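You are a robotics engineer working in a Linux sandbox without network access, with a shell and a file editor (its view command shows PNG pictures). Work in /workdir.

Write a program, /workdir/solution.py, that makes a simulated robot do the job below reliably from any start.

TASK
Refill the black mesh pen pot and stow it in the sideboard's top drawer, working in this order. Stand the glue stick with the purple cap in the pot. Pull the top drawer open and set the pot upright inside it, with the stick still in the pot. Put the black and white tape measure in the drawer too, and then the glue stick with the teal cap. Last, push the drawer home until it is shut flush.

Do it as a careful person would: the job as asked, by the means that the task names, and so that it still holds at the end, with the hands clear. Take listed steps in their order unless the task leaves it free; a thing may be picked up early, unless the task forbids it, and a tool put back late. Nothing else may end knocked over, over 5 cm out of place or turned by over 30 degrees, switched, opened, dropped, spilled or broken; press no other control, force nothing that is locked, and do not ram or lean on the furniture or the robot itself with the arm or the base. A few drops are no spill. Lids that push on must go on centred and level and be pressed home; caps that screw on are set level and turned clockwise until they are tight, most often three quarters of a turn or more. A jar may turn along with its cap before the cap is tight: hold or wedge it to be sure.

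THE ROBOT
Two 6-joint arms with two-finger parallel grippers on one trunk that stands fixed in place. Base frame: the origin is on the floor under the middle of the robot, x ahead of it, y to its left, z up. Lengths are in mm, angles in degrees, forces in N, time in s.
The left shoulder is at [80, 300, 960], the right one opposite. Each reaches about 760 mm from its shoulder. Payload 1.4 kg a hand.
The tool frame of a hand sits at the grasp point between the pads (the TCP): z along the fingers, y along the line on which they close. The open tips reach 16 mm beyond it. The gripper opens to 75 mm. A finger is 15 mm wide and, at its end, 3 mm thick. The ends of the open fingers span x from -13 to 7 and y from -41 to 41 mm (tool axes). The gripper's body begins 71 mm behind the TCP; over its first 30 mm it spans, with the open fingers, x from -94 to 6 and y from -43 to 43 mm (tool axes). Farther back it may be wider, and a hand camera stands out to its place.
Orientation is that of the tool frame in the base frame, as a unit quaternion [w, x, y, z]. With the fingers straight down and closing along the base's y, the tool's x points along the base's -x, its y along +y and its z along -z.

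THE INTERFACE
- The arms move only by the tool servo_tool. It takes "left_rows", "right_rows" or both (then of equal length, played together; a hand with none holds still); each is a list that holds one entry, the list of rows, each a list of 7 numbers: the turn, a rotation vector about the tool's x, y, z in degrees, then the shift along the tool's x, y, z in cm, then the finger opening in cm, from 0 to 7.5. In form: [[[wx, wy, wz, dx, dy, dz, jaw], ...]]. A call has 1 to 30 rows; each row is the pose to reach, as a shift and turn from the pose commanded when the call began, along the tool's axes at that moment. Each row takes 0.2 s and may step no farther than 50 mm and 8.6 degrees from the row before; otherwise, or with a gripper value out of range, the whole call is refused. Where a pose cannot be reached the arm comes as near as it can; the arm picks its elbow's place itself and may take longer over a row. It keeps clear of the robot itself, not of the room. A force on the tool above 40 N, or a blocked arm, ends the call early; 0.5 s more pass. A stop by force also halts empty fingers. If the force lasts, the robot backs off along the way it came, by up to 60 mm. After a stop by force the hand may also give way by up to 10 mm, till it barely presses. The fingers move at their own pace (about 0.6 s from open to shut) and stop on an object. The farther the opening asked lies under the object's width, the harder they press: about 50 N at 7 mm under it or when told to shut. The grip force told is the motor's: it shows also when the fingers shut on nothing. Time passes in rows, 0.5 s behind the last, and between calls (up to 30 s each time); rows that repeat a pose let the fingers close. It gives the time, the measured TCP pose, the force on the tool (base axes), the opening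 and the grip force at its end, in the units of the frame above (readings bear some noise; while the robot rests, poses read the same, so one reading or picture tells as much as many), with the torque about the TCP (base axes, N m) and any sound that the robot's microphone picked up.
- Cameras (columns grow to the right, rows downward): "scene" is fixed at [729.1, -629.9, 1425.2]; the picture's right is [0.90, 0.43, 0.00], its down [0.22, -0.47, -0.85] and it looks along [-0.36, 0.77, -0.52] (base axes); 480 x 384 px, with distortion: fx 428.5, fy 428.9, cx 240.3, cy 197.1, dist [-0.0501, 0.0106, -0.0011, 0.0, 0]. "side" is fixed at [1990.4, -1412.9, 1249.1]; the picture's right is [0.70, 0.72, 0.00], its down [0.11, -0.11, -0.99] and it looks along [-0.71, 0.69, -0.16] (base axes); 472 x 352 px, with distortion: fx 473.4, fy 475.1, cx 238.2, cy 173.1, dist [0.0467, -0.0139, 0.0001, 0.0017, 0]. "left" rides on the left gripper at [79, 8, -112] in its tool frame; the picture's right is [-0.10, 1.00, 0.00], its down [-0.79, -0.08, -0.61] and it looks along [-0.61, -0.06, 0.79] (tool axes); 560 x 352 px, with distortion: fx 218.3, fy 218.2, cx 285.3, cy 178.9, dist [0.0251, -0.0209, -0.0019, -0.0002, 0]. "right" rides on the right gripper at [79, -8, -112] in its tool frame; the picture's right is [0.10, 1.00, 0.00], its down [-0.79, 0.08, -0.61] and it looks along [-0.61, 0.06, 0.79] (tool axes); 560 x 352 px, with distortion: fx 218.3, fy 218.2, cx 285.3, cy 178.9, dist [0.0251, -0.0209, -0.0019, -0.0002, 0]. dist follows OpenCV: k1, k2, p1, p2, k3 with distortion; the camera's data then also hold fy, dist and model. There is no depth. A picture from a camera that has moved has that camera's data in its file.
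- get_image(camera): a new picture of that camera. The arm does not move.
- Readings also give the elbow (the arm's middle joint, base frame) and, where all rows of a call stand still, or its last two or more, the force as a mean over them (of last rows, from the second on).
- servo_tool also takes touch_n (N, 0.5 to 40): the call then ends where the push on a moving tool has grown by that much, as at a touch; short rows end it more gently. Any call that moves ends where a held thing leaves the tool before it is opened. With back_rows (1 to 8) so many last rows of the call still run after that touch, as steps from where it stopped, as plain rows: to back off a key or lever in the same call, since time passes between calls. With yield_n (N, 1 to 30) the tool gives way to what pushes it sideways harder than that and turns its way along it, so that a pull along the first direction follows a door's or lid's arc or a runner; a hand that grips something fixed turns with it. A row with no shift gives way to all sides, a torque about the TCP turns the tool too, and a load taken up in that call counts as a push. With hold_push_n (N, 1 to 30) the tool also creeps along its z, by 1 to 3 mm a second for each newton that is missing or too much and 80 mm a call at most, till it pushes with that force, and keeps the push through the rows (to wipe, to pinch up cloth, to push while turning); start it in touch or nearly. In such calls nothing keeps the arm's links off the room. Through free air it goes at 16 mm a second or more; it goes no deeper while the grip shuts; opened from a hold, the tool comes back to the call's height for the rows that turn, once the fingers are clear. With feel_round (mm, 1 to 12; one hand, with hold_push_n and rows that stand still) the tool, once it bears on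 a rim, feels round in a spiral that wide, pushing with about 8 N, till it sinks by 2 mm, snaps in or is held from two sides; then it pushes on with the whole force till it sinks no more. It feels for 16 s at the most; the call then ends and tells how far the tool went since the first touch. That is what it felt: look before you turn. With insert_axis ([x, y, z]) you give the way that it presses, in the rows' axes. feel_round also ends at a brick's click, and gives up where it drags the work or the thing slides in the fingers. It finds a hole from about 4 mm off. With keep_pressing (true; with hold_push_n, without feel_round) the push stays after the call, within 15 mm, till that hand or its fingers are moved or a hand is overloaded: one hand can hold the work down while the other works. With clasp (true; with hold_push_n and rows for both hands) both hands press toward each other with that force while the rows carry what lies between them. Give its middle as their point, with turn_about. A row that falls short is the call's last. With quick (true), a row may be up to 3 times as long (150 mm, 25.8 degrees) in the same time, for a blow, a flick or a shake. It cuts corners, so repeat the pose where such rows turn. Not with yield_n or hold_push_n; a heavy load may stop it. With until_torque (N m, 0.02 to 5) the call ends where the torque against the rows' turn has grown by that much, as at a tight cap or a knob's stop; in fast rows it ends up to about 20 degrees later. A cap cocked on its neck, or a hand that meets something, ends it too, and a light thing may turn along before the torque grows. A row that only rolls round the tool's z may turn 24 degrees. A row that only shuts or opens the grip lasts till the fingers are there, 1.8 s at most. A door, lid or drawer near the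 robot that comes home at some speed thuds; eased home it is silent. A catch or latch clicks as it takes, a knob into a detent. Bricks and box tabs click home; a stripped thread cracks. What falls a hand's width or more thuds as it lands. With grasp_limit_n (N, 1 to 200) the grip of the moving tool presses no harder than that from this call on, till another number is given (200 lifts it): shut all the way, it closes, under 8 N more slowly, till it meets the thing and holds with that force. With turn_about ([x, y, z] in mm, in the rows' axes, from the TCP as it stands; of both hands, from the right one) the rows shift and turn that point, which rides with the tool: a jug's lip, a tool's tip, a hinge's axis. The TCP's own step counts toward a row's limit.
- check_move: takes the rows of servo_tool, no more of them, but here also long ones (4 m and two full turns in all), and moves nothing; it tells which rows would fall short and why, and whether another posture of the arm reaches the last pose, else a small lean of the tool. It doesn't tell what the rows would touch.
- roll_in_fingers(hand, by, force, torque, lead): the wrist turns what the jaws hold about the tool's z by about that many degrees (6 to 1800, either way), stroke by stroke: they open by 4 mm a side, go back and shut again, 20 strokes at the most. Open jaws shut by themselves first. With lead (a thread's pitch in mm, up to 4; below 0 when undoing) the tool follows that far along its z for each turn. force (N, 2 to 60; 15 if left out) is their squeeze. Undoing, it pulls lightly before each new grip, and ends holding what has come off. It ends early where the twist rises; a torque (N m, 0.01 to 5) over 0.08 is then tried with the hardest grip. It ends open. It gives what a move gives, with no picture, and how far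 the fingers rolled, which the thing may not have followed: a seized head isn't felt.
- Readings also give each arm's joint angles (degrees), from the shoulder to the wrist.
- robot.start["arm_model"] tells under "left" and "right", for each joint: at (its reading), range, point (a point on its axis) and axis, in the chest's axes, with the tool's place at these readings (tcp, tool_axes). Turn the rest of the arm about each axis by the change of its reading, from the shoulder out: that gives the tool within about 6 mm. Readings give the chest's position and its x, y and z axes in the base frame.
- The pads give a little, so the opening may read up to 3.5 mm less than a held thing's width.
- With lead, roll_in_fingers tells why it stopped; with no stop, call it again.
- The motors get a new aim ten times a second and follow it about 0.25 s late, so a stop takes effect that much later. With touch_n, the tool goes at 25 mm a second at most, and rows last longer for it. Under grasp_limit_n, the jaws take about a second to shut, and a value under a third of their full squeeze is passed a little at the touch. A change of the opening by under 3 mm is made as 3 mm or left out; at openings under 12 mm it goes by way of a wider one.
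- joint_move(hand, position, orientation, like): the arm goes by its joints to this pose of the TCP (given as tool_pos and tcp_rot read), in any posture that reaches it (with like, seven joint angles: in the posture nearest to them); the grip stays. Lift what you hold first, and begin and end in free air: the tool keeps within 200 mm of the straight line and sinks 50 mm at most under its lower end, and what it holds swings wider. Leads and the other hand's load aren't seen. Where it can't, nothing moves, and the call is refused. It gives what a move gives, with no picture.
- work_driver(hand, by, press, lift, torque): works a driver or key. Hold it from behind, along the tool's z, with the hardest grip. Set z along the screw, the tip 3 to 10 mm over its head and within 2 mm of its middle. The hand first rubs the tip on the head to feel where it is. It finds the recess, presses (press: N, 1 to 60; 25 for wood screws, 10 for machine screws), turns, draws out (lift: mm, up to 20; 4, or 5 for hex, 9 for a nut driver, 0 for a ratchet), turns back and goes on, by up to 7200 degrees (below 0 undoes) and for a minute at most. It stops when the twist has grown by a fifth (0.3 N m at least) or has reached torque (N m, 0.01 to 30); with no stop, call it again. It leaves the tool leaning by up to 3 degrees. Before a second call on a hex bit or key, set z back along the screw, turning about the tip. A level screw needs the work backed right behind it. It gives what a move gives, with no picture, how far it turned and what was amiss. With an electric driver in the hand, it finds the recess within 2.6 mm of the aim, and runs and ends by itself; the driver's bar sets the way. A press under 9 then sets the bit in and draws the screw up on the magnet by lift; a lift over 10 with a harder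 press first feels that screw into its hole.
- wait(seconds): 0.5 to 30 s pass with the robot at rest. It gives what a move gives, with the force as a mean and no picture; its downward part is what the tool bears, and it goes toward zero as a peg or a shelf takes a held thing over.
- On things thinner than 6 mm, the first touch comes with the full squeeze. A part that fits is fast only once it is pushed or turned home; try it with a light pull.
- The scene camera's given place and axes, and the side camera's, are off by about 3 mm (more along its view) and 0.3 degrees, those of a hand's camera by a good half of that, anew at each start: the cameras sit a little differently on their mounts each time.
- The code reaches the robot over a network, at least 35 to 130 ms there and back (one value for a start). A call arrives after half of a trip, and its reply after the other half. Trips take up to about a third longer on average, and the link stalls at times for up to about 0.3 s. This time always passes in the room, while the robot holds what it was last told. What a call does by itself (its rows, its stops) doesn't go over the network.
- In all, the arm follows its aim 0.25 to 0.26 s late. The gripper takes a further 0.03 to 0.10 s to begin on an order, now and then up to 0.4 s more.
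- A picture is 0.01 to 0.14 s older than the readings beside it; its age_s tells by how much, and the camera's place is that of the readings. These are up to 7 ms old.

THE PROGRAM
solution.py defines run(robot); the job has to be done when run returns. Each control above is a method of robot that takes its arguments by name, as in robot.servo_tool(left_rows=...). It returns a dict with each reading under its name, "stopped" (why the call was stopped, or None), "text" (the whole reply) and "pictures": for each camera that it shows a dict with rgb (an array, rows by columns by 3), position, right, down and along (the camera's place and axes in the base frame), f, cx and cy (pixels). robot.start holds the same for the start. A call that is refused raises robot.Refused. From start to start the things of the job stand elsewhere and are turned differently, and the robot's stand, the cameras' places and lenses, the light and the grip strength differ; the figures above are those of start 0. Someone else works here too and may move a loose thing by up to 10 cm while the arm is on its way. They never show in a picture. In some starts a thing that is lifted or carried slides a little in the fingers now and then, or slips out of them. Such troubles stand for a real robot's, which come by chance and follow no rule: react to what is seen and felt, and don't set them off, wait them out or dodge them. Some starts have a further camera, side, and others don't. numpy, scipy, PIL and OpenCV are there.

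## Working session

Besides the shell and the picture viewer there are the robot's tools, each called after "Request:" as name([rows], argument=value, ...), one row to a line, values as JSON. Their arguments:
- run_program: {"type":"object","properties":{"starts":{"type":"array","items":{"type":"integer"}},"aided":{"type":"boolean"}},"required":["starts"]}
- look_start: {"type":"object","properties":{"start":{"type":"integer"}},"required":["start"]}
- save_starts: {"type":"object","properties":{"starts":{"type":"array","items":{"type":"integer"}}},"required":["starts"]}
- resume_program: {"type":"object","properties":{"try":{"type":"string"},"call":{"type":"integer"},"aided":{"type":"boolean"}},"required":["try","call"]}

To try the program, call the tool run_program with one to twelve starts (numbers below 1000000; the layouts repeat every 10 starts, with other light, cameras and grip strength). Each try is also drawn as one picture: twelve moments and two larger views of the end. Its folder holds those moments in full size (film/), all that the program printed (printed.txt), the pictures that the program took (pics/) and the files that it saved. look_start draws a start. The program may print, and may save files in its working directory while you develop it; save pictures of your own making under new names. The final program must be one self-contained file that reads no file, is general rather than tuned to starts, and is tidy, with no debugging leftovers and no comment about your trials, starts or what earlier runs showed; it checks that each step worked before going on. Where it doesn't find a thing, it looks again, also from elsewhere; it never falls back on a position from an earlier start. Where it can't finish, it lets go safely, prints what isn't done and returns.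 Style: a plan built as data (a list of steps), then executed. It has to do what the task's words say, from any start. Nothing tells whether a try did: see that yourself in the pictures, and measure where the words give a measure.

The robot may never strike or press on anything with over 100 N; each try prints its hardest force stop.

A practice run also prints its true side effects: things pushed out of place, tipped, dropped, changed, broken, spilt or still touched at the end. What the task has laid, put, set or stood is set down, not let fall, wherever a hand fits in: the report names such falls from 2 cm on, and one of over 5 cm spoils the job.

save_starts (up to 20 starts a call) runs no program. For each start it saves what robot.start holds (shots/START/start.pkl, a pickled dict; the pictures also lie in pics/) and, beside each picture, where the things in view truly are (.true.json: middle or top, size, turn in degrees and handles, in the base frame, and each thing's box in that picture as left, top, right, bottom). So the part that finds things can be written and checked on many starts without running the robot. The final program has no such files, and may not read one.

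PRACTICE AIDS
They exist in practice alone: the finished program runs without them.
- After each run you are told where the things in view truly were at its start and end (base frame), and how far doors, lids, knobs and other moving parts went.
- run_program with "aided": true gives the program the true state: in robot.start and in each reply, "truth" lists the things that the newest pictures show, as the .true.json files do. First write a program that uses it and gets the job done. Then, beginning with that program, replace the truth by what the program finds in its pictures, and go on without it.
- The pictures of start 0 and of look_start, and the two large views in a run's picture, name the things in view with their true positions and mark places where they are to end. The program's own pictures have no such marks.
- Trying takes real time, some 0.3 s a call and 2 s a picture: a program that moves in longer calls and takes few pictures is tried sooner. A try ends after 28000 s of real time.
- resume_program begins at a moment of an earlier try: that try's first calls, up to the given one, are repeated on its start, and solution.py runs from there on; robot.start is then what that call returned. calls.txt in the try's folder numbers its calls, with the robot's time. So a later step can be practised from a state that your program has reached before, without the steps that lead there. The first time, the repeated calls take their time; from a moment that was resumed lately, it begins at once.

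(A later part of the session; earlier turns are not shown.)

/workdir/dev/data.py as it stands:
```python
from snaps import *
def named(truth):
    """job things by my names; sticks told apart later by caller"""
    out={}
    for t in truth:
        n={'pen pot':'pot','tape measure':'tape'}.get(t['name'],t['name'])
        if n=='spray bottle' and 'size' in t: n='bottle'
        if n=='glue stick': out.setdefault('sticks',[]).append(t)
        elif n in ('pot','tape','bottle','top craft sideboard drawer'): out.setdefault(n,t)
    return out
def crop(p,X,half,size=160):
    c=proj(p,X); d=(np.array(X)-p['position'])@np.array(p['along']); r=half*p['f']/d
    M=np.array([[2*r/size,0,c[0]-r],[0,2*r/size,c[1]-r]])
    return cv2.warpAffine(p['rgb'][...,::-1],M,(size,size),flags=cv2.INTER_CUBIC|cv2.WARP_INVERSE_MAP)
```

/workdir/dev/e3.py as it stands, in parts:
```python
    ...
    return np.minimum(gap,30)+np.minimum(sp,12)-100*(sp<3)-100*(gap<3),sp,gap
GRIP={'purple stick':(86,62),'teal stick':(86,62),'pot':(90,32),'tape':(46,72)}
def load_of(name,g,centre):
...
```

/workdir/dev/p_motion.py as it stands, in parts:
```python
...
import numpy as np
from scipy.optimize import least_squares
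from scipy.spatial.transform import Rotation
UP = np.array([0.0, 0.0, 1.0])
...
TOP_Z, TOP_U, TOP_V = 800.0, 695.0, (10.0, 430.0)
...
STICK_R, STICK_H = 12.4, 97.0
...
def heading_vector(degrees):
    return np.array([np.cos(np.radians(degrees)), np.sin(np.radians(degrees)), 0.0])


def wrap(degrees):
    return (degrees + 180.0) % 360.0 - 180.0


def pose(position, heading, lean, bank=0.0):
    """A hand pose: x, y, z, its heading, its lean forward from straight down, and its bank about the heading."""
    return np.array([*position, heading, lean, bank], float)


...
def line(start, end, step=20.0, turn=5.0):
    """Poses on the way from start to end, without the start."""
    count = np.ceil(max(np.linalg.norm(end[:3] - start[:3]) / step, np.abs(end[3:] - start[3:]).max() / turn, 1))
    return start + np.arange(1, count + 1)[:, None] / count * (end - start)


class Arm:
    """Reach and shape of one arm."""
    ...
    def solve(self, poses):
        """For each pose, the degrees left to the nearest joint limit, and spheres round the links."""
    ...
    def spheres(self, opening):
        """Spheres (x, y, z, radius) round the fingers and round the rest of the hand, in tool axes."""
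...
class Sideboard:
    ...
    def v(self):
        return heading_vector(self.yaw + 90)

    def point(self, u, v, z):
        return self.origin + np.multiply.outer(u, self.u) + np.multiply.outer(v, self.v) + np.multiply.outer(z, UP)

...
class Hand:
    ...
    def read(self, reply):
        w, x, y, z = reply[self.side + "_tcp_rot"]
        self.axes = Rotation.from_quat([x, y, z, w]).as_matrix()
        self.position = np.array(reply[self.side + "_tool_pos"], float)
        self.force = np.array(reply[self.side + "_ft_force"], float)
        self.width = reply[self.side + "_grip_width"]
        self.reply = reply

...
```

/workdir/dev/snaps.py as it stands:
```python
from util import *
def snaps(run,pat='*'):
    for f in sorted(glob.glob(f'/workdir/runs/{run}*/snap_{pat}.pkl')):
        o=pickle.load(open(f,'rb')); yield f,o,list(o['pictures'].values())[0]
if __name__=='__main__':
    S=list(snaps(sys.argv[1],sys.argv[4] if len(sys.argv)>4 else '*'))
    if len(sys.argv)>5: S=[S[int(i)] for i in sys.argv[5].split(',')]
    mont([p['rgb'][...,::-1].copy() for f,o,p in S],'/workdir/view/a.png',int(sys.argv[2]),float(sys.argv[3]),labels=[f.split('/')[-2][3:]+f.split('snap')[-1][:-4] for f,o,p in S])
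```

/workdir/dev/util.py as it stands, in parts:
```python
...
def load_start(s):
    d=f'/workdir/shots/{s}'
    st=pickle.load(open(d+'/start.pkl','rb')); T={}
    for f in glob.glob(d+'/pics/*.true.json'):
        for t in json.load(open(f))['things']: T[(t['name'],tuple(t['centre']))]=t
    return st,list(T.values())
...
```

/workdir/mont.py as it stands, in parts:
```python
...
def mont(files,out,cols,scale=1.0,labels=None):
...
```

View /workdir/view/a.png

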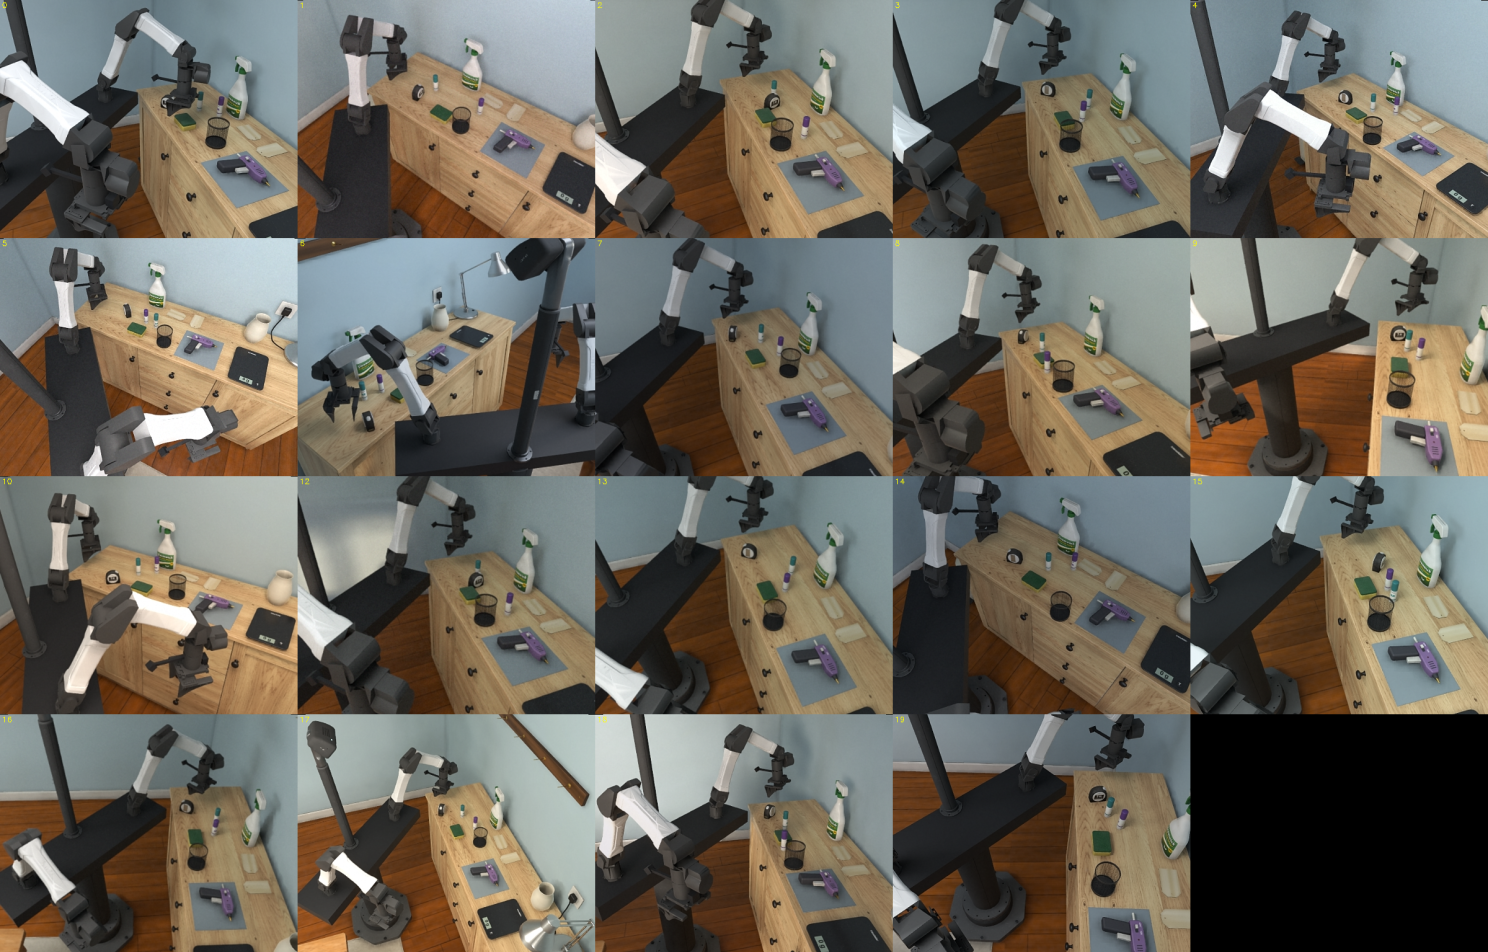

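```bash
cd /workdir/dev; cat > p_vision.py <<'E'


# ---------------------------------------------------------------- seeing

def ramp(values, zero, one):
    return np.clip((values - zero) / (one - zero), 0.0, 1.0)


def colour_channels(rgb):
    """How well each pixel fits each colour, with the light's cast and level taken from the wood."""
    logs = np.log(rgb + 6.0)
    level = logs.mean(-1)
    tint = cv2.GaussianBlur(logs[..., [0, 2]] - logs[..., [1]], (0, 0), 0.6)
    wood = usual = np.array([0.13, -0.24], np.float32)
    for radius in (0.16, 0.12, 0.1, 0.08):
        like = (np.linalg.norm(tint - wood, axis=-1) < radius) & (level > 4.0)
        wood = np.median(tint[like], 0) if like.sum() > 1000 else usual
    level -= np.median(level[like]) if like.sum() > 1000 else 4.85
    tint += usual - wood

    def near(colour, inner, outer):
        return ramp(np.linalg.norm(tint - np.float32(colour), axis=-1), outer, inner)

    red, blue = tint[..., 0], tint[..., 1]
    return {"wood": near((0.16, -0.28), 0.13, 0.22) * ramp(level, -0.9, -0.6),
            "dark": near((0.0, 0.0), 0.33, 0.5) * ramp(level, -0.4, -0.9),
            "white": near((0.0, 0.0), 0.1, 0.2) * ramp(level, -0.6, -0.25),
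            "purple": ramp(blue, 0.1, 0.35) * ramp(red, 0.02, 0.15),
            "teal": ramp(red, -0.2, -0.4) * ramp(blue, -0.2, -0.1),
            "green": ramp(red, -0.02, -0.15) * ramp(blue, -0.12, -0.25)}


class View:
    """A picture without its distortion, split into colours."""

    def __init__(self, picture):
        self.origin = np.array(picture["position"], float)
        self.axes = Rotation.from_matrix(np.array([picture[k] for k in ("right", "down", "along")]).T).as_matrix()
        self.focal = np.array([picture["f"], picture["fy"]])
        self.centre = np.array([picture["cx"], picture["cy"]])
        lens = np.vstack([np.c_[np.diag(self.focal), self.centre], UP])
        maps = cv2.initUndistortRectifyMap(lens, np.array(picture["dist"], float), None, lens,
                                           picture["rgb"].shape[1::-1], cv2.CV_32F)
        self.rgb = cv2.remap(picture["rgb"], *maps, cv2.INTER_CUBIC, None, cv2.BORDER_REPLICATE).astype(np.float32)
        self.colours = colour_channels(self.rgb)
        self.seen = cv2.remap(np.ones(self.rgb.shape[:2], np.uint8), *maps, cv2.INTER_NEAREST)

    def depth(self, points):
        return (points - self.origin) @ self.axes[:, 2]

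    def project(self, points):
        local = (points - self.origin) @ self.axes
        return self.centre + self.focal * local[..., :2] / np.maximum(local[..., 2:], 1.0)

    def hide(self, points, margin=3):
        """Leaves out the part of the picture that the hull of the points covers."""
        points = points[self.depth(points) > 10]
        if len(points) > 2:
            hull = cv2.convexHull(np.round(self.project(points)).astype(np.int32))
            cv2.fillConvexPoly(self.seen, hull, 0)
            cv2.polylines(self.seen, [hull], True, 0, 2 * margin)

    def sample(self, image, pixels):
        """The image's values at the pixels; NaN where they are hidden."""
        image = np.where(self.seen, image, np.float32("nan"))
        return map_coordinates(image, [pixels[..., 1], pixels[..., 0]], order=1, cval=np.nan)


def ring(radius, *heights, count=24):
    return np.array([radius * heading_vector(a) + z * UP for z in heights for a in np.arange(count) * 360 / count])


def cuboid(xs, ys, zs):
    return np.array(list(itertools.product(xs, ys, zs)), float)


Outline = namedtuple("Outline", "colour points sign facing", defaults=(1.0, None))
Outline.__doc__ = "The hull of the points has the colour inside (sign 1) or outside (-1), if it faces the camera."
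Sighting = namedtuple("Sighting", "position turn quality")


def stick_outlines(colour):
    return [Outline(colour, np.vstack([ring(STICK_R, CAP_Z, STICK_H - 3), ring(STICK_R - 3, STICK_H)])),
            Outline("white", ring(STICK_R - 0.3, 0, CAP_Z))]


def tape_outlines():
    arch = [(35 * np.cos(a), 32 + 33 * np.sin(a)) for a in np.radians(np.arange(-15, 196, 15))] + [(33, 0), (-33, 0)]
    labels = [Outline("white", ring(24, s * 15)[:, [0, 2, 1]] + 32 * UP, facing=np.array([0, s, 0])) for s in (-1, 1)]
    return [Outline("dark", np.array([(x, y, z) for x, z in arch for y in (-14, 14)]))] + labels


def bottle_outlines():
    def oval(half_length, radius, *heights):
        return np.vstack([ring(radius, *heights, count=12) + [s * half_length, 0, 0] for s in (-1, 1)])
    return [Outline("green", oval(27, 28, 20, 120)), Outline("green", ring(16, 205, 225, count=12))]


CAP_Z = 55.0
OUTLINES = {
    "purple stick": stick_outlines("purple"),
    "teal stick": stick_outlines("teal"),
    "pot": [Outline("dark", ring(37, 0, 7)), Outline("dark", ring(40, 95, 97, count=32)),
            Outline("dark", ring(35.5, 96, count=32), -1.0)],
    "tape": tape_outlines(),
    "bottle": bottle_outlines(),
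    "knob": [Outline("dark", np.vstack([ring(17 * np.cos(a), 11 * np.sin(a))
                                        for a in np.radians([-50, -25, 0, 25, 50])])[:, [0, 2, 1]])],
    "sideboard": [Outline("wood", np.vstack([cuboid(np.linspace(-TOP_U, TOP_U, 29), TOP_V, (TOP_Z - 20, TOP_Z)),
                                             cuboid(np.linspace(-680, 680, 29), (22, TOP_V[1]), (100,))]))],
}


def contrast(view, outlines, positions, turns, slack):
    """For each placing of a thing, how well its outlines part their colours from the surroundings, up to 1."""
    angles = np.arange(32) * np.pi / 16
    normals = np.stack([np.cos(angles), np.sin(angles)], 1)
    gap = (1.0 + slack * view.focal[0] / np.maximum(view.depth(positions), 50))[:, None, None] * normals
    total, weight = 0.0, 0.0
    for outline in outlines:
        pixels = view.project(positions[:, None] + outline.points @ turns.transpose(0, 2, 1))
        corners = np.take_along_axis(pixels, (pixels @ normals[::2].T).argmax(1)[..., None], 1)
        border = np.stack([corners, (corners + np.roll(corners, -1, 1)) / 2], 2).reshape(-1, 32, 2)
        inner, outer = (view.sample(view.colours[outline.colour], border + s * gap) for s in (-1, 1))
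        steps = np.nan_to_num(outline.sign * (inner - outer), nan=0.2).mean(1)
        shown = 1.0 if outline.facing is None else facing(view, positions, turns @ outline.facing)
        total, weight = total + shown * steps, weight + shown
    return total / weight


def facing(view, positions, normals):
    towards = view.origin - positions
    return ramp((towards * normals).sum(-1) / np.linalg.norm(towards, axis=-1), 0.25, 0.6)


def edges(view, outline, position, turn, reach):
    """Points along an outline, with the normal there, the edge found within reach, and its strength."""
    points = outline.points[view.depth(position + turn.apply(outline.points)) > 20]
    pixels = view.project(position + turn.apply(points))
    order = cv2.convexHull(pixels.astype(np.float32), returnPoints=False)[:, 0]
    order = np.r_[order, order[0]]
    sides = np.diff(pixels[order], axis=0)
    lengths = np.linalg.norm(sides, axis=1)
    along = np.r_[0, np.cumsum(np.minimum(lengths, 300))]
    marks = np.arange(0, along[-1], max(2.0, along[-1] / 300))
    side = np.searchsorted(along, marks, "right") - 1
    points = np.stack([np.interp(marks, along, column) for column in points[order].T], 1)
    normals = sides[side, ::-1] * [1, -1] / lengths[side, None]
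    pixels = view.project(position + turn.apply(points))

    offsets = np.arange(-reach - 2, reach + 2.1, 0.5)
    probes = pixels[:, None] + offsets[:, None] * normals[:, None]
    colour = outline.sign * view.sample(view.colours[outline.colour], probes)
    rgb = np.stack([view.sample(view.rgb[..., k], probes) for k in range(3)], -1)
    step = (colour[:, :-8] + colour[:, 2:-6] - colour[:, 6:-2] - colour[:, 8:]) / 2
    slope = np.linalg.norm(rgb[:, 3:-5] - rgb[:, 5:-3], axis=-1)
    offsets = offsets[4:-4]
    merit = np.nan_to_num(ramp(step, 0.1, 0.35) * slope) * np.exp(-(offsets / (reach + 1)) ** 2)
    rows, best = np.arange(len(points)), np.clip(merit.argmax(1), 1, len(offsets) - 2)
    before, peak, after = (np.nan_to_num(slope[rows, best + k]) for k in (-1, 0, 1))
    found = offsets[best] + np.clip(0.25 * (after - before) / np.maximum(2 * peak - before - after, 1e-3), -0.5, 0.5)
    strength = np.where(np.isnan(step[:, len(offsets) // 2]), np.nan, np.nan_to_num(ramp(step[rows, best], 0.1, 0.4)))
    return points, normals, pixels + found[:, None] * normals, strength


def refine(view, outlines, position, turn, spread, reaches=(6, 4, 3, 2)):
    """Fits a thing's outlines to the picture's edges; spread is how far its position and turn may be off."""
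    def placing(change):
        return position + change[:3], Rotation.from_rotvec(change[3:], degrees=True) * turn

    def misses(change):
        place, rotation = placing(change)
        return ((view.project(place + rotation.apply(points)) - targets) * normals).sum(1)

    change = np.zeros(6)
    for reach in reaches:
        place, rotation = placing(change)
        shown = [o for o in outlines if o.facing is None or facing(view, place, rotation.apply(o.facing)) > 0.5]
        points, normals, targets, strength = map(
            np.concatenate, zip(*(edges(view, o, place, rotation, reach) for o in shown)))
        for _ in range(3):
            miss = misses(change)
            weights = np.nan_to_num(strength) / (1 + (3 * miss / reach) ** 2) ** 2
            slopes = np.stack([misses(change + 0.01 * e) - miss for e in np.eye(6)], 1) / 0.01
            prior = 1.0 / np.square(spread)
            change -= np.linalg.solve(slopes.T * weights @ slopes + np.diag(prior),
                                      slopes.T * weights @ miss + prior * change)
    support = strength * ramp(np.abs(misses(change)), 1.6, 0.8)
    quality = np.nansum(support) / max(np.isfinite(support).sum(), 0.6 * min(len(support), 150))
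    return Sighting(*placing(change), quality)


def search(view, outlines, positions, turns, spread, slack=2.0, tries=4):
    """The best fit among all the positions and turns; None if nothing there has the thing's colour."""
    first = outlines[0]
    probe = first.points.mean(0) + 0.7 * (first.points - first.points.mean(0))[::len(first.points) // 7]
    matrices = turns.as_matrix()
    colour = view.sample(view.colours[first.colour],
                         view.project(positions[:, None, None] + probe @ matrices.transpose(0, 2, 1)))
    place, turn = np.nonzero(np.nan_to_num(colour).mean(-1) > 0.25)
    if not len(place):
        return None
    scores = np.concatenate([contrast(view, outlines, positions[place[part]], matrices[turn[part]], slack)
                             for part in np.array_split(np.arange(len(place)), len(place) // 4000 + 1)])
    sightings = []
    while len(sightings) < tries and scores.max() > 0.1:
        k = scores.argmax()
        sightings.append(refine(view, outlines, positions[place[k]], turns[turn[k]], spread))
        scores[np.linalg.norm(positions[place] - positions[place[k]], axis=1) < 20] = 0
    return max(sightings, key=lambda s: s.quality, default=None)


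def yaws(*degrees):
    return Rotation.from_euler("z", np.array(degrees, float)[:, None], degrees=True)


def yaw_of(turn):
    x = turn.apply([1.0, 0.0, 0.0])
    return np.degrees(np.arctan2(x[1], x[0]))


def sight_sideboard(view):
    """Finds the wooden top with the wall rising behind it and the room beyond its ends."""
    wood = cuboid(np.linspace(-665, 665, 11), (40, 220, 405), (TOP_Z,))
    other = np.vstack([cuboid(np.linspace(-665, 665, 11), (TOP_V[1] + 25,), (TOP_Z + 10,)),
                       cuboid((-TOP_U - 35, TOP_U + 35), (60, 170, 280, 390), (TOP_Z + 10,))])
    signs = np.r_[np.full(len(wood), 1.0), np.full(len(other), -1.5)]
    image = cv2.GaussianBlur(view.colours["wood"], (0, 0), 1.5)
    origins = cuboid(np.arange(-600, 900, 30), np.arange(200, 760, 20), (0,))
    placings = []
    for turn in yaws(*range(-90, 91, 3)):
        values = view.sample(image, view.project(turn.apply(origins)[:, None] + turn.apply(np.vstack([wood, other]))))
        scores = np.nan_to_num(values - 0.4) @ signs
        placings.append((scores.max(), turn.apply(origins[scores.argmax()]), turn))
    fits = [refine(view, OUTLINES["sideboard"], origin, turn, (60, 60, 2, 0.2, 0.2, 5), (14, 10, 6, 4, 2))
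            for _, origin, turn in sorted(placings, key=lambda p: -p[0])[:3]]
    return max(fits, key=lambda s: s.quality)
E
sed -i 's/^from scipy.optimize import least_squares/from scipy.ndimage import map_coordinates/' p_motion.py
cat > lib.py <<'E'
from data import *
import time
class DBG:
    move=staticmethod(lambda *a:None)
for f in ('p_motion','p_vision'): exec(compile(open(f'/workdir/dev/{f}.py').read(),f,'exec'),globals())
np.set_printoptions(precision=1,suppress=True,linewidth=220)
STARTS=list(range(11))+list(range(12,20))
def draw(view,outlines,s,img=None,k=1,col=(0,0,255)):
    if img is None:
        img=(view.rgb[...,::-1]*np.where(view.seen,1,.6)[...,None]+np.where(view.seen,0,40)[...,None]*np.array([1,0,0])).astype(np.uint8)
        if k!=1: img=cv2.resize(img,None,fx=k,fy=k,interpolation=cv2.INTER_CUBIC)
    if s is None: return img
    for o in outlines:
        if o.facing is not None and facing(view,s.position,s.turn.apply(o.facing))<.5: continue
        P=s.position+s.turn.apply(o.points); P=P[view.depth(P)>20]
        h=cv2.convexHull((((view.project(P)+.5)*k-.5)*16).astype(np.int32)); cv2.polylines(img,[h],True,col,1,cv2.LINE_AA,4)
    return img
E
cat > t_board.py <<'E'
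from lib import *
ims=[]
for s in STARTS:
    st,T=load_start(s); O=origin(T)
    for cam in sys.argv[1:]:
        if cam not in st['pictures']: continue
        t=time.time(); v=View(st['pictures'][cam]); g=sight_sideboard(v)
        print(s,cam,'du %.0f dv %.0f yaw %.1f q %.2f t %.1f'%((g.position-O)@U,(g.position-O)@V,yaw_of(g.turn)+45,g.quality,time.time()-t)); ims.append(draw(v,OUTLINES['sideboard'],g))
mont(ims,'/workdir/view/a.png',5,.62)
E
python3 t_board.py scene
```

```text
0 scene du -13 dv 5 yaw -0.2 q 0.49 t 0.4
1 scene du -1 dv -20 yaw 0.0 q 0.74 t 0.3
2 scene du -15 dv 4 yaw 0.2 q 0.62 t 0.3
3 scene du -6 dv -5 yaw 0.0 q 0.63 t 0.3
4 scene du 4 dv 5 yaw -0.1 q 0.56 t 0.3
5 scene du -11 dv 2 yaw 0.1 q 0.61 t 0.4
6 scene du -17 dv -9 yaw 0.3 q 0.35 t 0.3
7 scene du 4 dv -6 yaw -0.2 q 0.76 t 0.3
8 scene du 8 dv -10 yaw 0.6 q 0.70 t 0.3
9 scene du 9 dv -1 yaw -0.1 q 0.85 t 0.3
10 scene du -10 dv 11 yaw 1.0 q 0.38 t 0.3
12 scene du -27 dv 13 yaw -0.3 q 0.64 t 0.3
13 scene du 2 dv -3 yaw 0.2 q 0.79 t 0.3
14 scene du -6 dv -11 yaw 0.4 q 0.76 t 0.3
15 scene du -3 dv -10 yaw 0.1 q 0.69 t 0.3
16 scene du 2 dv -1 yaw -0.4 q 0.74 t 0.3
17 scene du 15 dv 11 yaw 0.1 q 0.70 t 0.3
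18 scene du 14 dv -10 yaw 0.3 q 0.72 t 0.3
19 scene du 3 dv -4 yaw -0.3 q 0.71 t 0.3
```

```bash
cd /workdir/dev; cat >> p_vision.py <<'E'


def hand_hulls(opening):
    """Point sets in tool axes whose hulls cover the fingers and the gripper's body."""
    fingers = [np.vstack([cuboid((-10, 8), s * (opening / 2 + np.array([-0.5, 4])), (17,)),
                          cuboid((-78, 8), s * (opening / 2 + np.array([-0.5, 38])), (-58,)),
                          cuboid((-78, 8), s * (opening / 2 + np.array([-0.5, 20])), (-75,))]) for s in (-1, 1)]
    return fingers + [cuboid((-94, 8), (-52, 52), (-66, -110))]


def cover(view, position, axes, opening, links=None):
    for hull in hand_hulls(opening):
        view.hide(position + hull @ axes.T)
E
cat >> lib.py <<'E'
def hide_arms(v,p,arms,cam):
    for side,a in arms.items():
        cover(v,a['p'],a['R'],a['width'])
        if side!=cam:
            h,b,pt=Rotation.from_matrix(a['R']).as_euler('ZXY',degrees=True); A=Arm(side)
            _,links,r=A.solve(pose(a['p'],h,wrap(180-pt),b)[None]); 
            for c,rr in zip(links[0],r): v.hide(c+rr*.75*cuboid(*[(-1,1)]*3))
            for x,y,z,rr in A.spheres(a['width'])[1]: v.hide(a['p']+a['R']@[x,y,z]+rr*.75*cuboid(*[(-1,1)]*3))
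def start_arms(st):
    return {s:dict(p=np.array(st[s+'_tool_pos']),R=Rotation.from_quat(np.roll(st[s+'_tcp_rot'],-1)).as_matrix(),width=75.) for s in ('left','right')}
def foot(t): return np.array([*t['centre'][:2],t['foot_top_z'][0]],float)
TURNS={'tape':yaws(*range(0,180,15)),'bottle':yaws(*range(0,180,30))}
E
cat > t_scene.py <<'E'
from lib import *
ims=[]
for s in STARTS:
    st,T=load_start(s); O=origin(T); N=named(T); N['purple stick'],N['teal stick']=N['sticks']; N['bottle']=dict(centre=O-270*U+361*V,foot_top_z=[800],yaw=-45)
    for cam in sys.argv[1:]:
        if cam not in st['pictures']: continue
        t=time.time(); v=View(st['pictures'][cam]); hide_arms(v,None,start_arms(st),cam); g=sight_sideboard(v); b=Sideboard(g.position*[1,1,0],yaw_of(g.turn))
        G=cuboid(np.arange(-690,690,6),np.arange(10,430,6),(800,)); P=b.point(*G.T); img=draw(v,None,None,k=2); txt=''
        for n in ('purple stick','teal stick','pot','tape','bottle'):
            r=search(v,OUTLINES[n],P,TURNS.get(n,yaws(0)),(30,30,2,1,1,30))
            if r is None: txt+=f' | {n[:4]} none'; continue
            e=r.position-foot(N[n]); txt+=' | %s %3.0f %3.0f q%.2f'%(n[:4],e@U,e@V,r.quality)+(' y%3.0f'%(wrap(2*(yaw_of(r.turn)-N[n]['yaw']))/2) if n in TURNS else '')
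            draw(v,OUTLINES[n],r,img,2)
        c=v.project(O-280*U+200*V+860*Z)*2; ims.append(cv2.getRectSubPix(img,(380,300),tuple(c)))
        print('%2d'%s,cam,txt,'t%.1f'%(time.time()-t))
mont(ims,'/workdir/view/a.png',5,1)
E
python3 t_scene.py scene
```

```text
 0 scene  | purp  -6   3 q0.77 | teal -15  10 q0.64 | pot  -1   1 q0.73 | tape 333  75 q0.44 y-48 | bott -17   9 q0.40 y-41 t1.2
 1 scene  | purp  -3  -8 q0.85 | teal  -2  -9 q0.88 | pot  -0 -11 q0.64 | tape  -3  -8 q0.80 y  0 | bott  -2  -6 q0.35 y-40 t1.2
 2 scene  | purp -10   2 q0.83 | teal -14   1 q0.58 | pot  -3   0 q0.65 | tape -12   1 q0.84 y -5 | bott -16  10 q0.34 y-53 t1.1
 3 scene  | purp  -3  -4 q0.82 | teal  -5  -3 q0.74 | pot   3  -3 q0.66 | tape  -4  -4 q0.89 y  6 | bott  -5 -13 q0.33 y-34 t1.1
 4 scene  | purp   1  11 q0.74 | teal   1  10 q0.84 | pot   6   5 q0.72 | tape   4   9 q0.87 y  5 | bott   2  14 q0.35 y-50 t1.2
 5 scene  | purp -10  12 q0.81 | teal  -9  10 q0.79 | pot  -6   6 q0.58 | tape  -8  14 q0.92 y -6 | bott  -9  17 q0.44 y-42 t1.2
 6 scene  | purp  -5  -4 q0.84 | teal none | pot -10  -9 q0.76 | tape  -5  -6 q0.90 y  1 | bott   8 -23 q0.20 y-13 t1.2
 7 scene  | purp   1   0 q0.87 | teal   2  -0 q0.84 | pot   7  -2 q0.80 | tape   3  -5 q0.87 y  8 | bott  -1 -10 q0.32 y-34 t1.0
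 8 scene  | purp  -3  -5 q0.82 | teal  -1  -8 q0.84 | pot   2  -6 q0.74 | tape   1  -7 q0.77 y -4 | bott  -9 -14 q0.36 y-32 t1.2
 9 scene  | purp  10  -2 q0.68 | teal  11  -3 q0.68 | pot  10  -1 q0.69 | tape  13  -2 q0.76 y-15 | bott  10   3 q0.20 y-21 t1.0
10 scene  | purp -14  21 q0.82 | teal -11  15 q0.88 | pot  -5   8 q0.71 | tape  -9   8 q0.75 y-17 | bott  -9  19 q0.52 y-43 t1.3
12 scene  | purp -12  11 q0.82 | teal -19  14 q0.59 | pot  -6  10 q0.66 | tape -17  13 q0.80 y -7 | bott -48  29 q0.28 y-42 t1.1
13 scene  | purp   2  -1 q0.80 | teal  -2   1 q0.79 | pot   5   0 q0.53 | tape   3  -2 q0.78 y  2 | bott   1   4 q0.26 y-25 t1.1
14 scene  | purp  -7  -2 q0.85 | teal  -7  -2 q0.85 | pot  -3  -3 q0.55 | tape  -7  -4 q0.87 y  1 | bott -11   3 q0.39 y-38 t1.1
15 scene  | purp  -3  -4 q0.83 | teal  -6  -4 q0.71 | pot   1  -7 q0.69 | tape  -4  -5 q0.79 y -0 | bott -31   3 q0.30 y-32 t1.1
16 scene  | purp   4   4 q0.80 | teal   3   5 q0.70 | pot   7   3 q0.60 | tape   4   5 q0.84 y  1 | bott  99 -275 q0.26 y -3 t1.0
17 scene  | purp -14  10 q0.84 | teal -15   9 q0.82 | pot  -8   9 q0.63 | tape -13   3 q0.81 y  9 | bott -14  12 q0.29 y-11 t1.2
18 scene  | purp   4  -6 q0.78 | teal   8  -8 q0.82 | pot   9  -6 q0.75 | tape  12  -8 q0.82 y -5 | bott   5 -22 q0.31 y-35 t1.2
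19 scene  | purp   5  -2 q0.80 | teal   3  -2 q0.83 | pot   6  -1 q0.51 | tape   6  -1 q0.82 y -2 | bott -25   4 q0.33 y-25 t0.9
```

View /workdir/view/a.png

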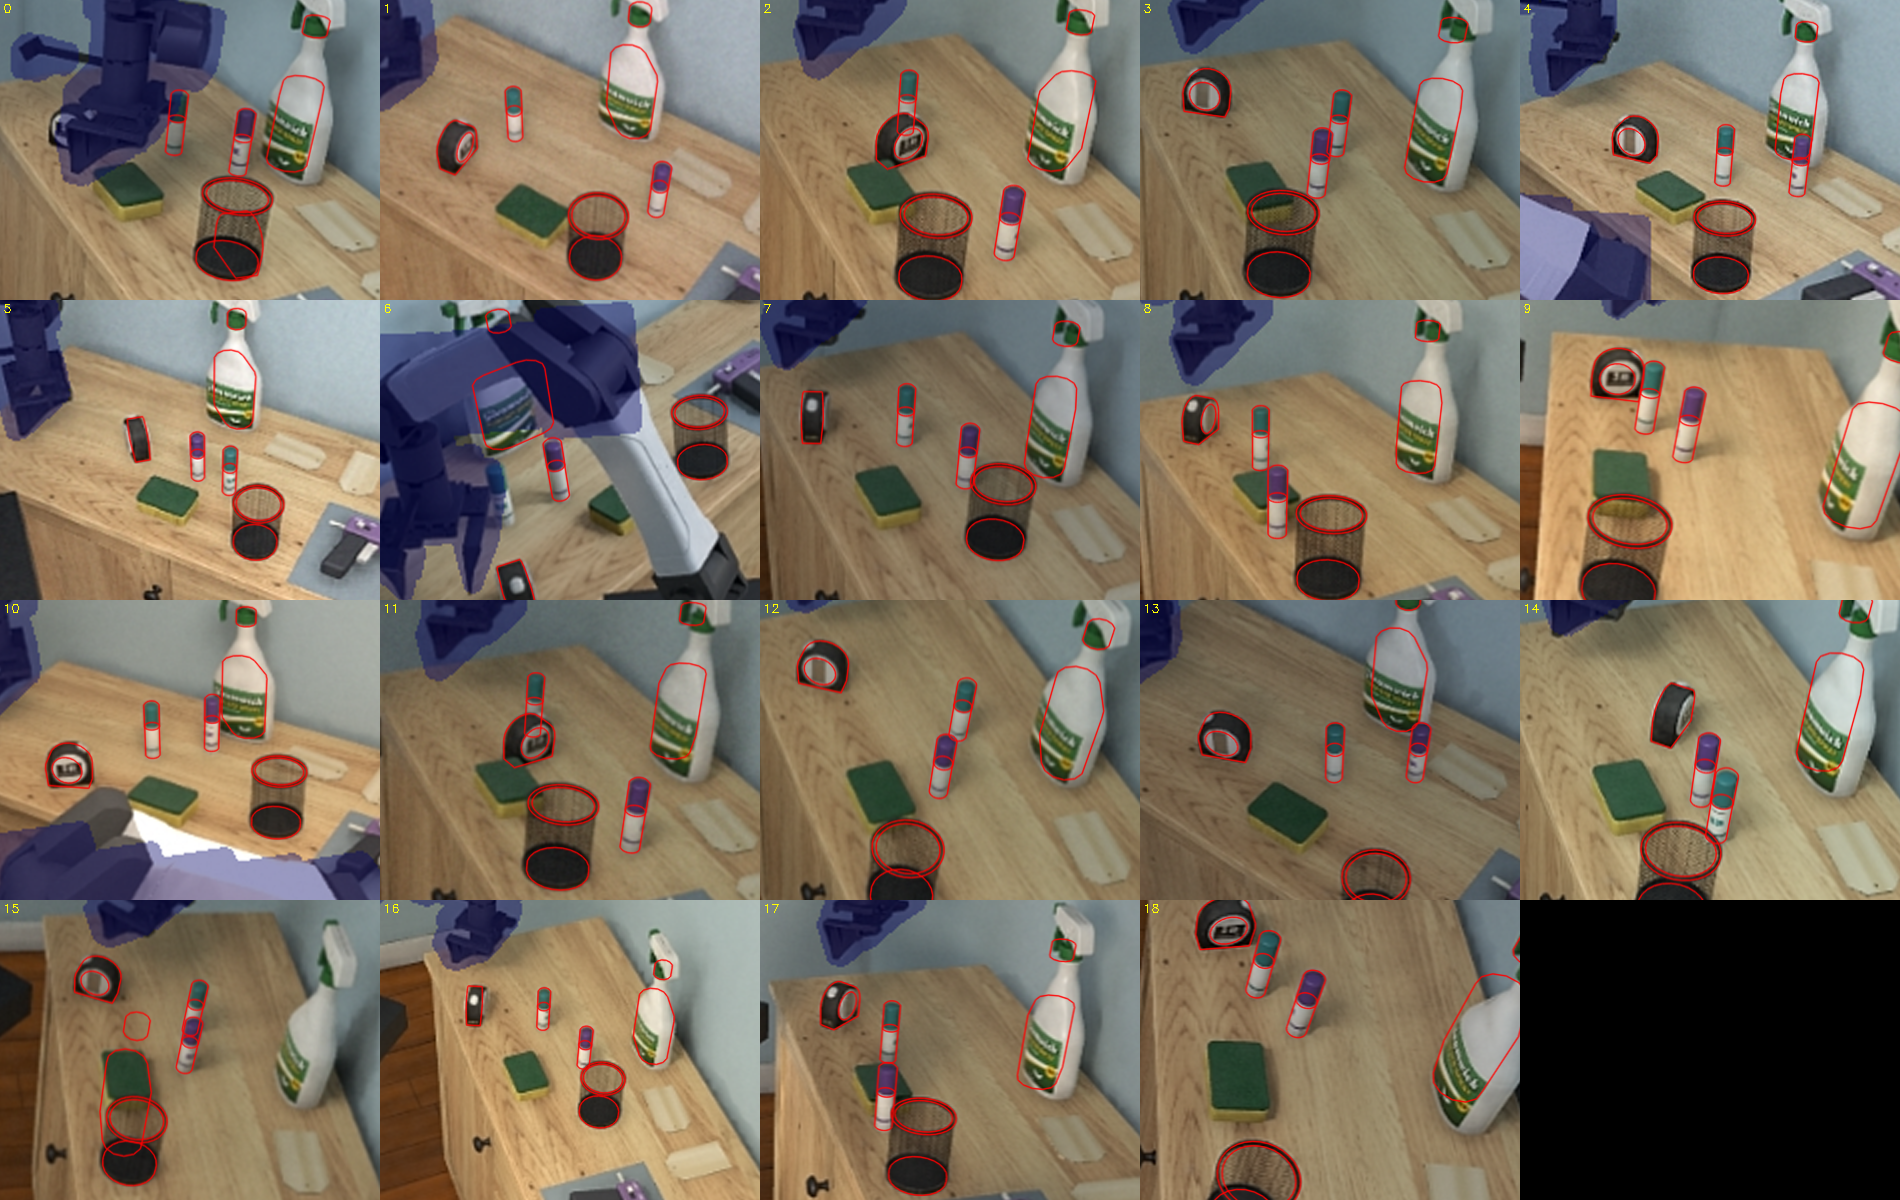

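```bash
cd /workdir/dev; python3 - <<'E'
from lib import *
ims=[]
for s in (1,5,10,14,4):
    st,T=load_start(s); O=origin(T); v=View(st['pictures']['scene']); N=named(T)
    r=search(v,OUTLINES['purple stick'],foot(N['sticks'][0])+cuboid(range(-30,31,5),range(-30,31,5),(0,)),yaws(0),(30,30,2,1,1,30)); e=r.position-foot(N['sticks'][0])
    uu,zz=np.meshgrid(np.arange(-370,-170,.5),np.arange(1100,780,-.5)); X=O+e+uu[...,None]*U+361*V+zz[...,None]*Z
    px=v.project(X).astype(np.float32); im=cv2.remap(v.rgb[...,::-1].astype(np.uint8),px[...,0],px[...,1],cv2.INTER_CUBIC)
    for z in range(0,300,50): cv2.line(im,(0,600-2*z),(400,600-2*z),(0,0,255),1); cv2.putText(im,str(z),(2,598-2*z),0,.4,(0,0,255))
    for u in (-50,0,50): cv2.line(im,(200+2*u,0),(200+2*u,640),(0,0,255),1)
    ims.append(im)
print(N['bottle'])
mont(ims,'/workdir/view/a.png',5,.8)
E
```

```text
{'name': 'spray bottle', 'centre': [629.0, 516.0, 935.0], 'size': [111.0, 58.0, 270.0], 'yaw': -45.0, 'tilt': 0, 'foot_top_z': [800.0, 1070.0]}
```

View /workdir/view/a.png

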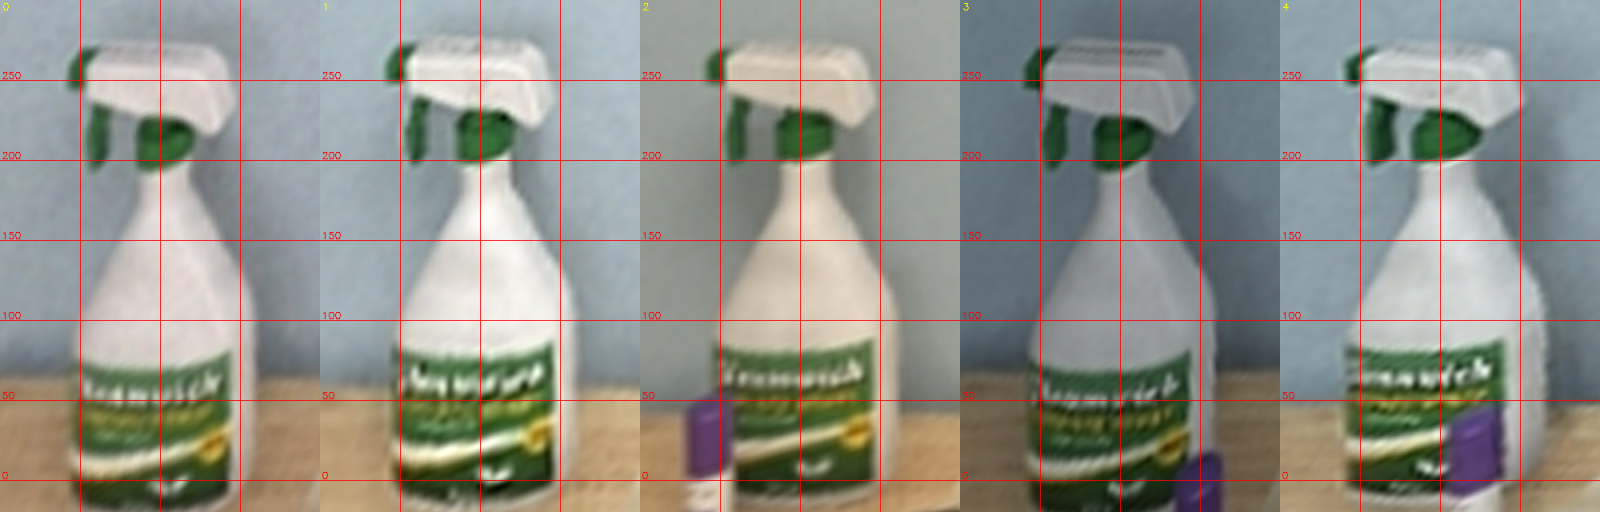

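```bash
cd /workdir/dev; python3 - <<'E'
s=open('p_vision.py').read()
a=s.index('def bottle_outlines'); b=s.index('CAP_Z = 55.0')
s=s[:a]+'''def bottle_outlines():
    body = ring(1, 0, 70) * [52, 29, 1]
    label = ring(1, 8, 95, count=36) * [52, 29, 1]
    return [Outline("green", ring(17, 203, 226, count=12)), Outline("green", cuboid((-46, -35), (-5, 5), (198, 236))),
            Outline("green", label[label[:, 1] < -12], facing=np.array([0, -1, 0])), Outline("wood", body, -1.0)]


'''+s[b:]
open('p_vision.py','w').write(s)
E
sed -i "s/'bottle':yaws(\*range(0,180,30))/'bottle':yaws(*range(0,360,20))/" lib.py
python3 t_scene.py scene | sed 's/scene.*bott/ /' | paste - - - 
cat > t_hand.py <<'E'
from lib import *
ims=[];lab=[]
for r in sys.argv[1].split(','):
  for n in sys.argv[2].split(','):
    for f,o,p in snaps(r,'*left*'):
        tag=f.split('left_')[-1][:-4]
        if tag not in [k+'-'+n.replace(' ','-') for k in ('look','over','at','shut')]+(['pot-ahead','pot-under'] if n=='pot' else []): continue
        N=named(o['truth']); a=o['arms']['left']
        T=N.get('sticks',[]) if 'stick' in n else [N[n]] if n in N else []
        if not T: continue
        t=min(T,key=lambda t:np.linalg.norm(foot(t)[:2]-a['p'][:2]-30*heading_vector(a['aim'][3])[:2]*(tag[:4]=='look')))
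        t0=time.time(); v=View(p); cover(v,a['p'],a['R'],a['width'])
        P=foot(t)+cuboid(range(-130,131,5),range(-130,131,5),(0,))
        s=search(v,OUTLINES[n],P,TURNS.get(n,yaws(0)),(30,30,10,3,3,30),slack=3)
        if s is None: print(r,tag,'none'); continue
        h=GRIPZ={'pot':90,'tape':46}.get(n,86); g=s.position+s.turn.apply([0,0,h]); H=heading_vector(a['aim'][3]); S=np.cross(Z,H); e=g-foot(t)-h*Z; up=s.turn.apply(Z)
        print(r[-6:],tag.ljust(18),'q%.2f'%s.quality,'err fwd %5.1f side %5.1f up %5.1f'%(e@H,e@S,e@Z),'tilt %4.1f %4.1f'%(np.degrees(up@H),np.degrees(up@S)),'tool',(g-a['p'])@a['R'],'y%3.0f'%(wrap(2*(yaw_of(s.turn)-t['yaw']))/2) if n=='tape' else '','t%.1f'%(time.time()-t0))
        ims.append(draw(v,OUTLINES[n],s)[:260,130:450]); lab.append(r[-1]+tag)
mont(ims[:30],'/workdir/view/a.png',6,1,lab)
E
python3 t_hand.py 005_start2,006_start3,006_start4,006_start6,006_start7 "purple stick,tape"
```

```text
 0   -11  10 q0.52 y  4 t1.5	 1    -1  -5 q0.49 y  5 t1.3	 2   -12   6 q0.44 y  3 t1.4
 3    -4   0 q0.46 y  3 t1.2	 4     1  14 q0.46 y  4 t1.3	 5   -10  18 q0.50 y  8 t1.3
 6    -6  -3 q0.31 y  1 t1.4	 7     2   2 q0.47 y  2 t1.2	 8    -4  -4 q0.54 y  3 t1.4
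 9     3   4 q0.53 y  7 t1.2	10    -8  20 q0.43 y  4 t1.5	12   -27  15 q0.36 y-18 t1.3
13    -1   5 q0.46 y  2 t1.3	14    -7   1 q0.44 y  7 t1.3	15    -4  -2 q0.46 y  3 t1.3
16   -18  13 q0.27 y-23 t1.2	17   -14  17 q0.51 y  3 t1.5	18     6  -7 q0.50 y  1 t1.3
19   130 -114 q0.16 y  2 t1.2		
start2 look-purple-stick  q0.72 err fwd  -7.9 side  -4.3 up  -9.3 tilt  6.2 -0.5 tool [ 5.  -4.  72.5]  t0.1
start2 over-purple-stick  q0.71 err fwd  -5.2 side  -3.6 up  -5.1 tilt  5.9 -0.3 tool [17.9 -4.1 37.8]  t0.1
start2 at-purple-stick    q0.64 err fwd  -2.1 side  -3.9 up  -6.7 tilt  5.7 -0.3 tool [ 2.4 -4.3  5. ]  t0.1
start2 shut-purple-stick  q0.68 err fwd -10.8 side  -1.7 up   3.9 tilt -6.0  1.8 tool [ 6.6  0.6 -8.2]  t0.1
start2 look-tape          q0.91 err fwd -29.5 side   0.6 up  -7.3 tilt  0.8 -5.2 tool [30.   3.  64.2] y -0 t0.1
start2 over-tape          q0.93 err fwd -24.5 side  -3.1 up  -5.9 tilt  0.6 -4.2 tool [51.4 -2.  18.4] y -1 t0.1
start2 at-tape            q0.51 err fwd -18.9 side -12.3 up  -5.0 tilt  3.6  2.6 tool [ 21.3 -12.2  -5.1] y-20 t0.2
start2 shut-tape          q0.41 err fwd -24.0 side  -0.3 up   2.2 tilt  0.8 -0.3 tool [ 20.6   8.3 -14.4] y 10 t0.2
start3 look-purple-stick  q0.73 err fwd  -1.7 side   0.4 up  -3.4 tilt  2.1 -1.7 tool [-4.2 -2.5 67. ]  t0.1
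start3 over-purple-stick  q0.72 err fwd  -2.1 side   0.8 up  -1.7 tilt  1.5 -1.7 tool [18.7  0.4 33.3]  t0.1
start3 at-purple-stick    q0.69 err fwd  -0.7 side  -0.4 up   2.3 tilt  3.8 -1.9 tool [-0.4 -0.6 -3.5]  t0.1
start3 shut-purple-stick  q0.72 err fwd  -1.0 side   1.1 up   3.7 tilt  3.3 -0.2 tool [-0.4  2.1 -5.8]  t0.1
start3 look-tape          q0.76 err fwd  -9.1 side  -2.1 up   1.2 tilt  1.7  5.7 tool [ 9.2 -3.3 73.8] y-10 t0.2
start3 over-tape          q0.39 err fwd  -7.0 side   1.7 up   1.5 tilt -0.1  2.1 tool [26.   0.6 21.1] y -3 t0.2
start3 at-tape            q0.70 err fwd  16.4 side  -0.0 up  -2.7 tilt  4.6 -1.7 tool [-11.6  -0.8  12.8] y 12 t0.2
start3 shut-tape          q0.83 err fwd  -4.6 side   2.6 up   0.4 tilt  6.9 -1.7 tool [ 3.   5.5 -3.7] y  6 t0.1
start4 look-purple-stick  q0.55 err fwd  19.7 side  -7.2 up   0.3 tilt -0.6  3.9 tool [-14.2  -7.2  89. ]  t0.1
start4 over-purple-stick  q0.68 err fwd   9.1 side  -3.3 up   6.6 tilt  3.1  2.9 tool [12. -3. 28.]  t0.1
start4 at-purple-stick    q0.63 err fwd   2.2 side  -0.3 up   5.9 tilt -2.1  3.8 tool [-7.7 -0.9 -4.3]  t0.1
start4 shut-purple-stick  q0.50 err fwd  10.5 side  -5.0 up   1.4 tilt  0.0 -0.1 tool [-11.   -4.    4.5]  t0.1
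start4 look-tape          q0.89 err fwd  -7.9 side   3.9 up  12.4 tilt  2.3 -2.7 tool [ 4.6  1.4 47.9] y  5 t0.2
start4 over-tape          q0.84 err fwd  -4.1 side   2.4 up   6.3 tilt -1.0 -4.8 tool [ 9.1  2.1 26.8] y  6 t0.1
start4 at-tape            q0.52 err fwd  -0.1 side   0.1 up   3.8 tilt  3.1 -0.1 tool [-0.3 -0.3 -4.6] y  4 t0.2
start4 shut-tape          q0.49 err fwd  -0.8 side  -0.7 up   4.2 tilt  1.6  0.3 tool [ 1.5 -4.  -5.7] y  3 t0.1
start6 look-purple-stick  q0.71 err fwd   5.1 side  -3.4 up  -5.3 tilt  1.6  2.0 tool [-10.9  -1.2  67.6]  t0.1
start6 over-purple-stick  q0.72 err fwd   8.8 side  -4.8 up  -7.4 tilt  3.4  1.5 tool [ 8.2 -5.7 42.9]  t0.1
start6 at-purple-stick    q0.54 err fwd   0.2 side  -2.2 up  -5.4 tilt  2.3  1.6 tool [ 2.1 -2.8  4.4]  t0.1
start6 shut-purple-stick  q0.75 err fwd  -0.1 side  -2.0 up   4.1 tilt  1.9  1.2 tool [-2.2 -0.7 -6.5]  t0.1
start6 look-tape          q0.80 err fwd  -8.2 side  -3.4 up   8.1 tilt -4.7  1.8 tool [ 0.3 -0.7 48.4] y  1 t0.2
start6 over-tape          q0.68 err fwd  -6.5 side  -3.4 up   7.0 tilt -3.6  1.3 tool [15.2 -3.  24.1] y  1 t0.2
start6 at-tape            q0.58 err fwd  -6.6 side  -2.7 up   4.0 tilt -4.9  2.2 tool [ 4.1 -2.3 -6.4] y -0 t0.2
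start6 shut-tape          q0.73 err fwd  -2.9 side   0.7 up   3.7 tilt  2.1 -0.6 tool [ 0.4  3.1 -5.6] y  9 t0.1
start7 look-purple-stick  q0.71 err fwd  20.8 side   1.1 up  -0.7 tilt  3.9  0.2 tool [-23.6   0.4  84.8]  t0.1
start7 over-purple-stick  q0.60 err fwd  15.7 side   1.0 up   0.2 tilt  3.4 -0.8 tool [ 8.5  1.1 38.9]  t0.1
start7 at-purple-stick    q0.55 err fwd  18.2 side   0.3 up   0.7 tilt  5.9 -1.0 tool [-15.1  -0.2   9.8]  t0.1
start7 shut-purple-stick  q0.53 err fwd  21.3 side   0.7 up  -0.2 tilt  6.2  0.0 tool [-17.6  -3.1  11.1]  t0.1
start7 look-tape          q0.90 err fwd   1.1 side  -0.6 up  11.6 tilt -4.3  2.2 tool [-7.4 -0.1 46.9] y  0 t0.2
start7 over-tape          q0.84 err fwd   3.0 side  -0.1 up  10.7 tilt -3.5  2.2 tool [ 4.7  0.4 24.5] y  0 t0.1
start7 at-tape            q0.76 err fwd  16.5 side  -0.1 up   1.2 tilt  0.5 -4.0 tool [-16.2  -0.9   2.3] y  7 t0.1
start7 shut-tape          q0.85 err fwd   1.9 side   0.3 up   7.5 tilt -4.0  1.9 tool [-4.4  0.3 -8.3] y -1 t0.1
```

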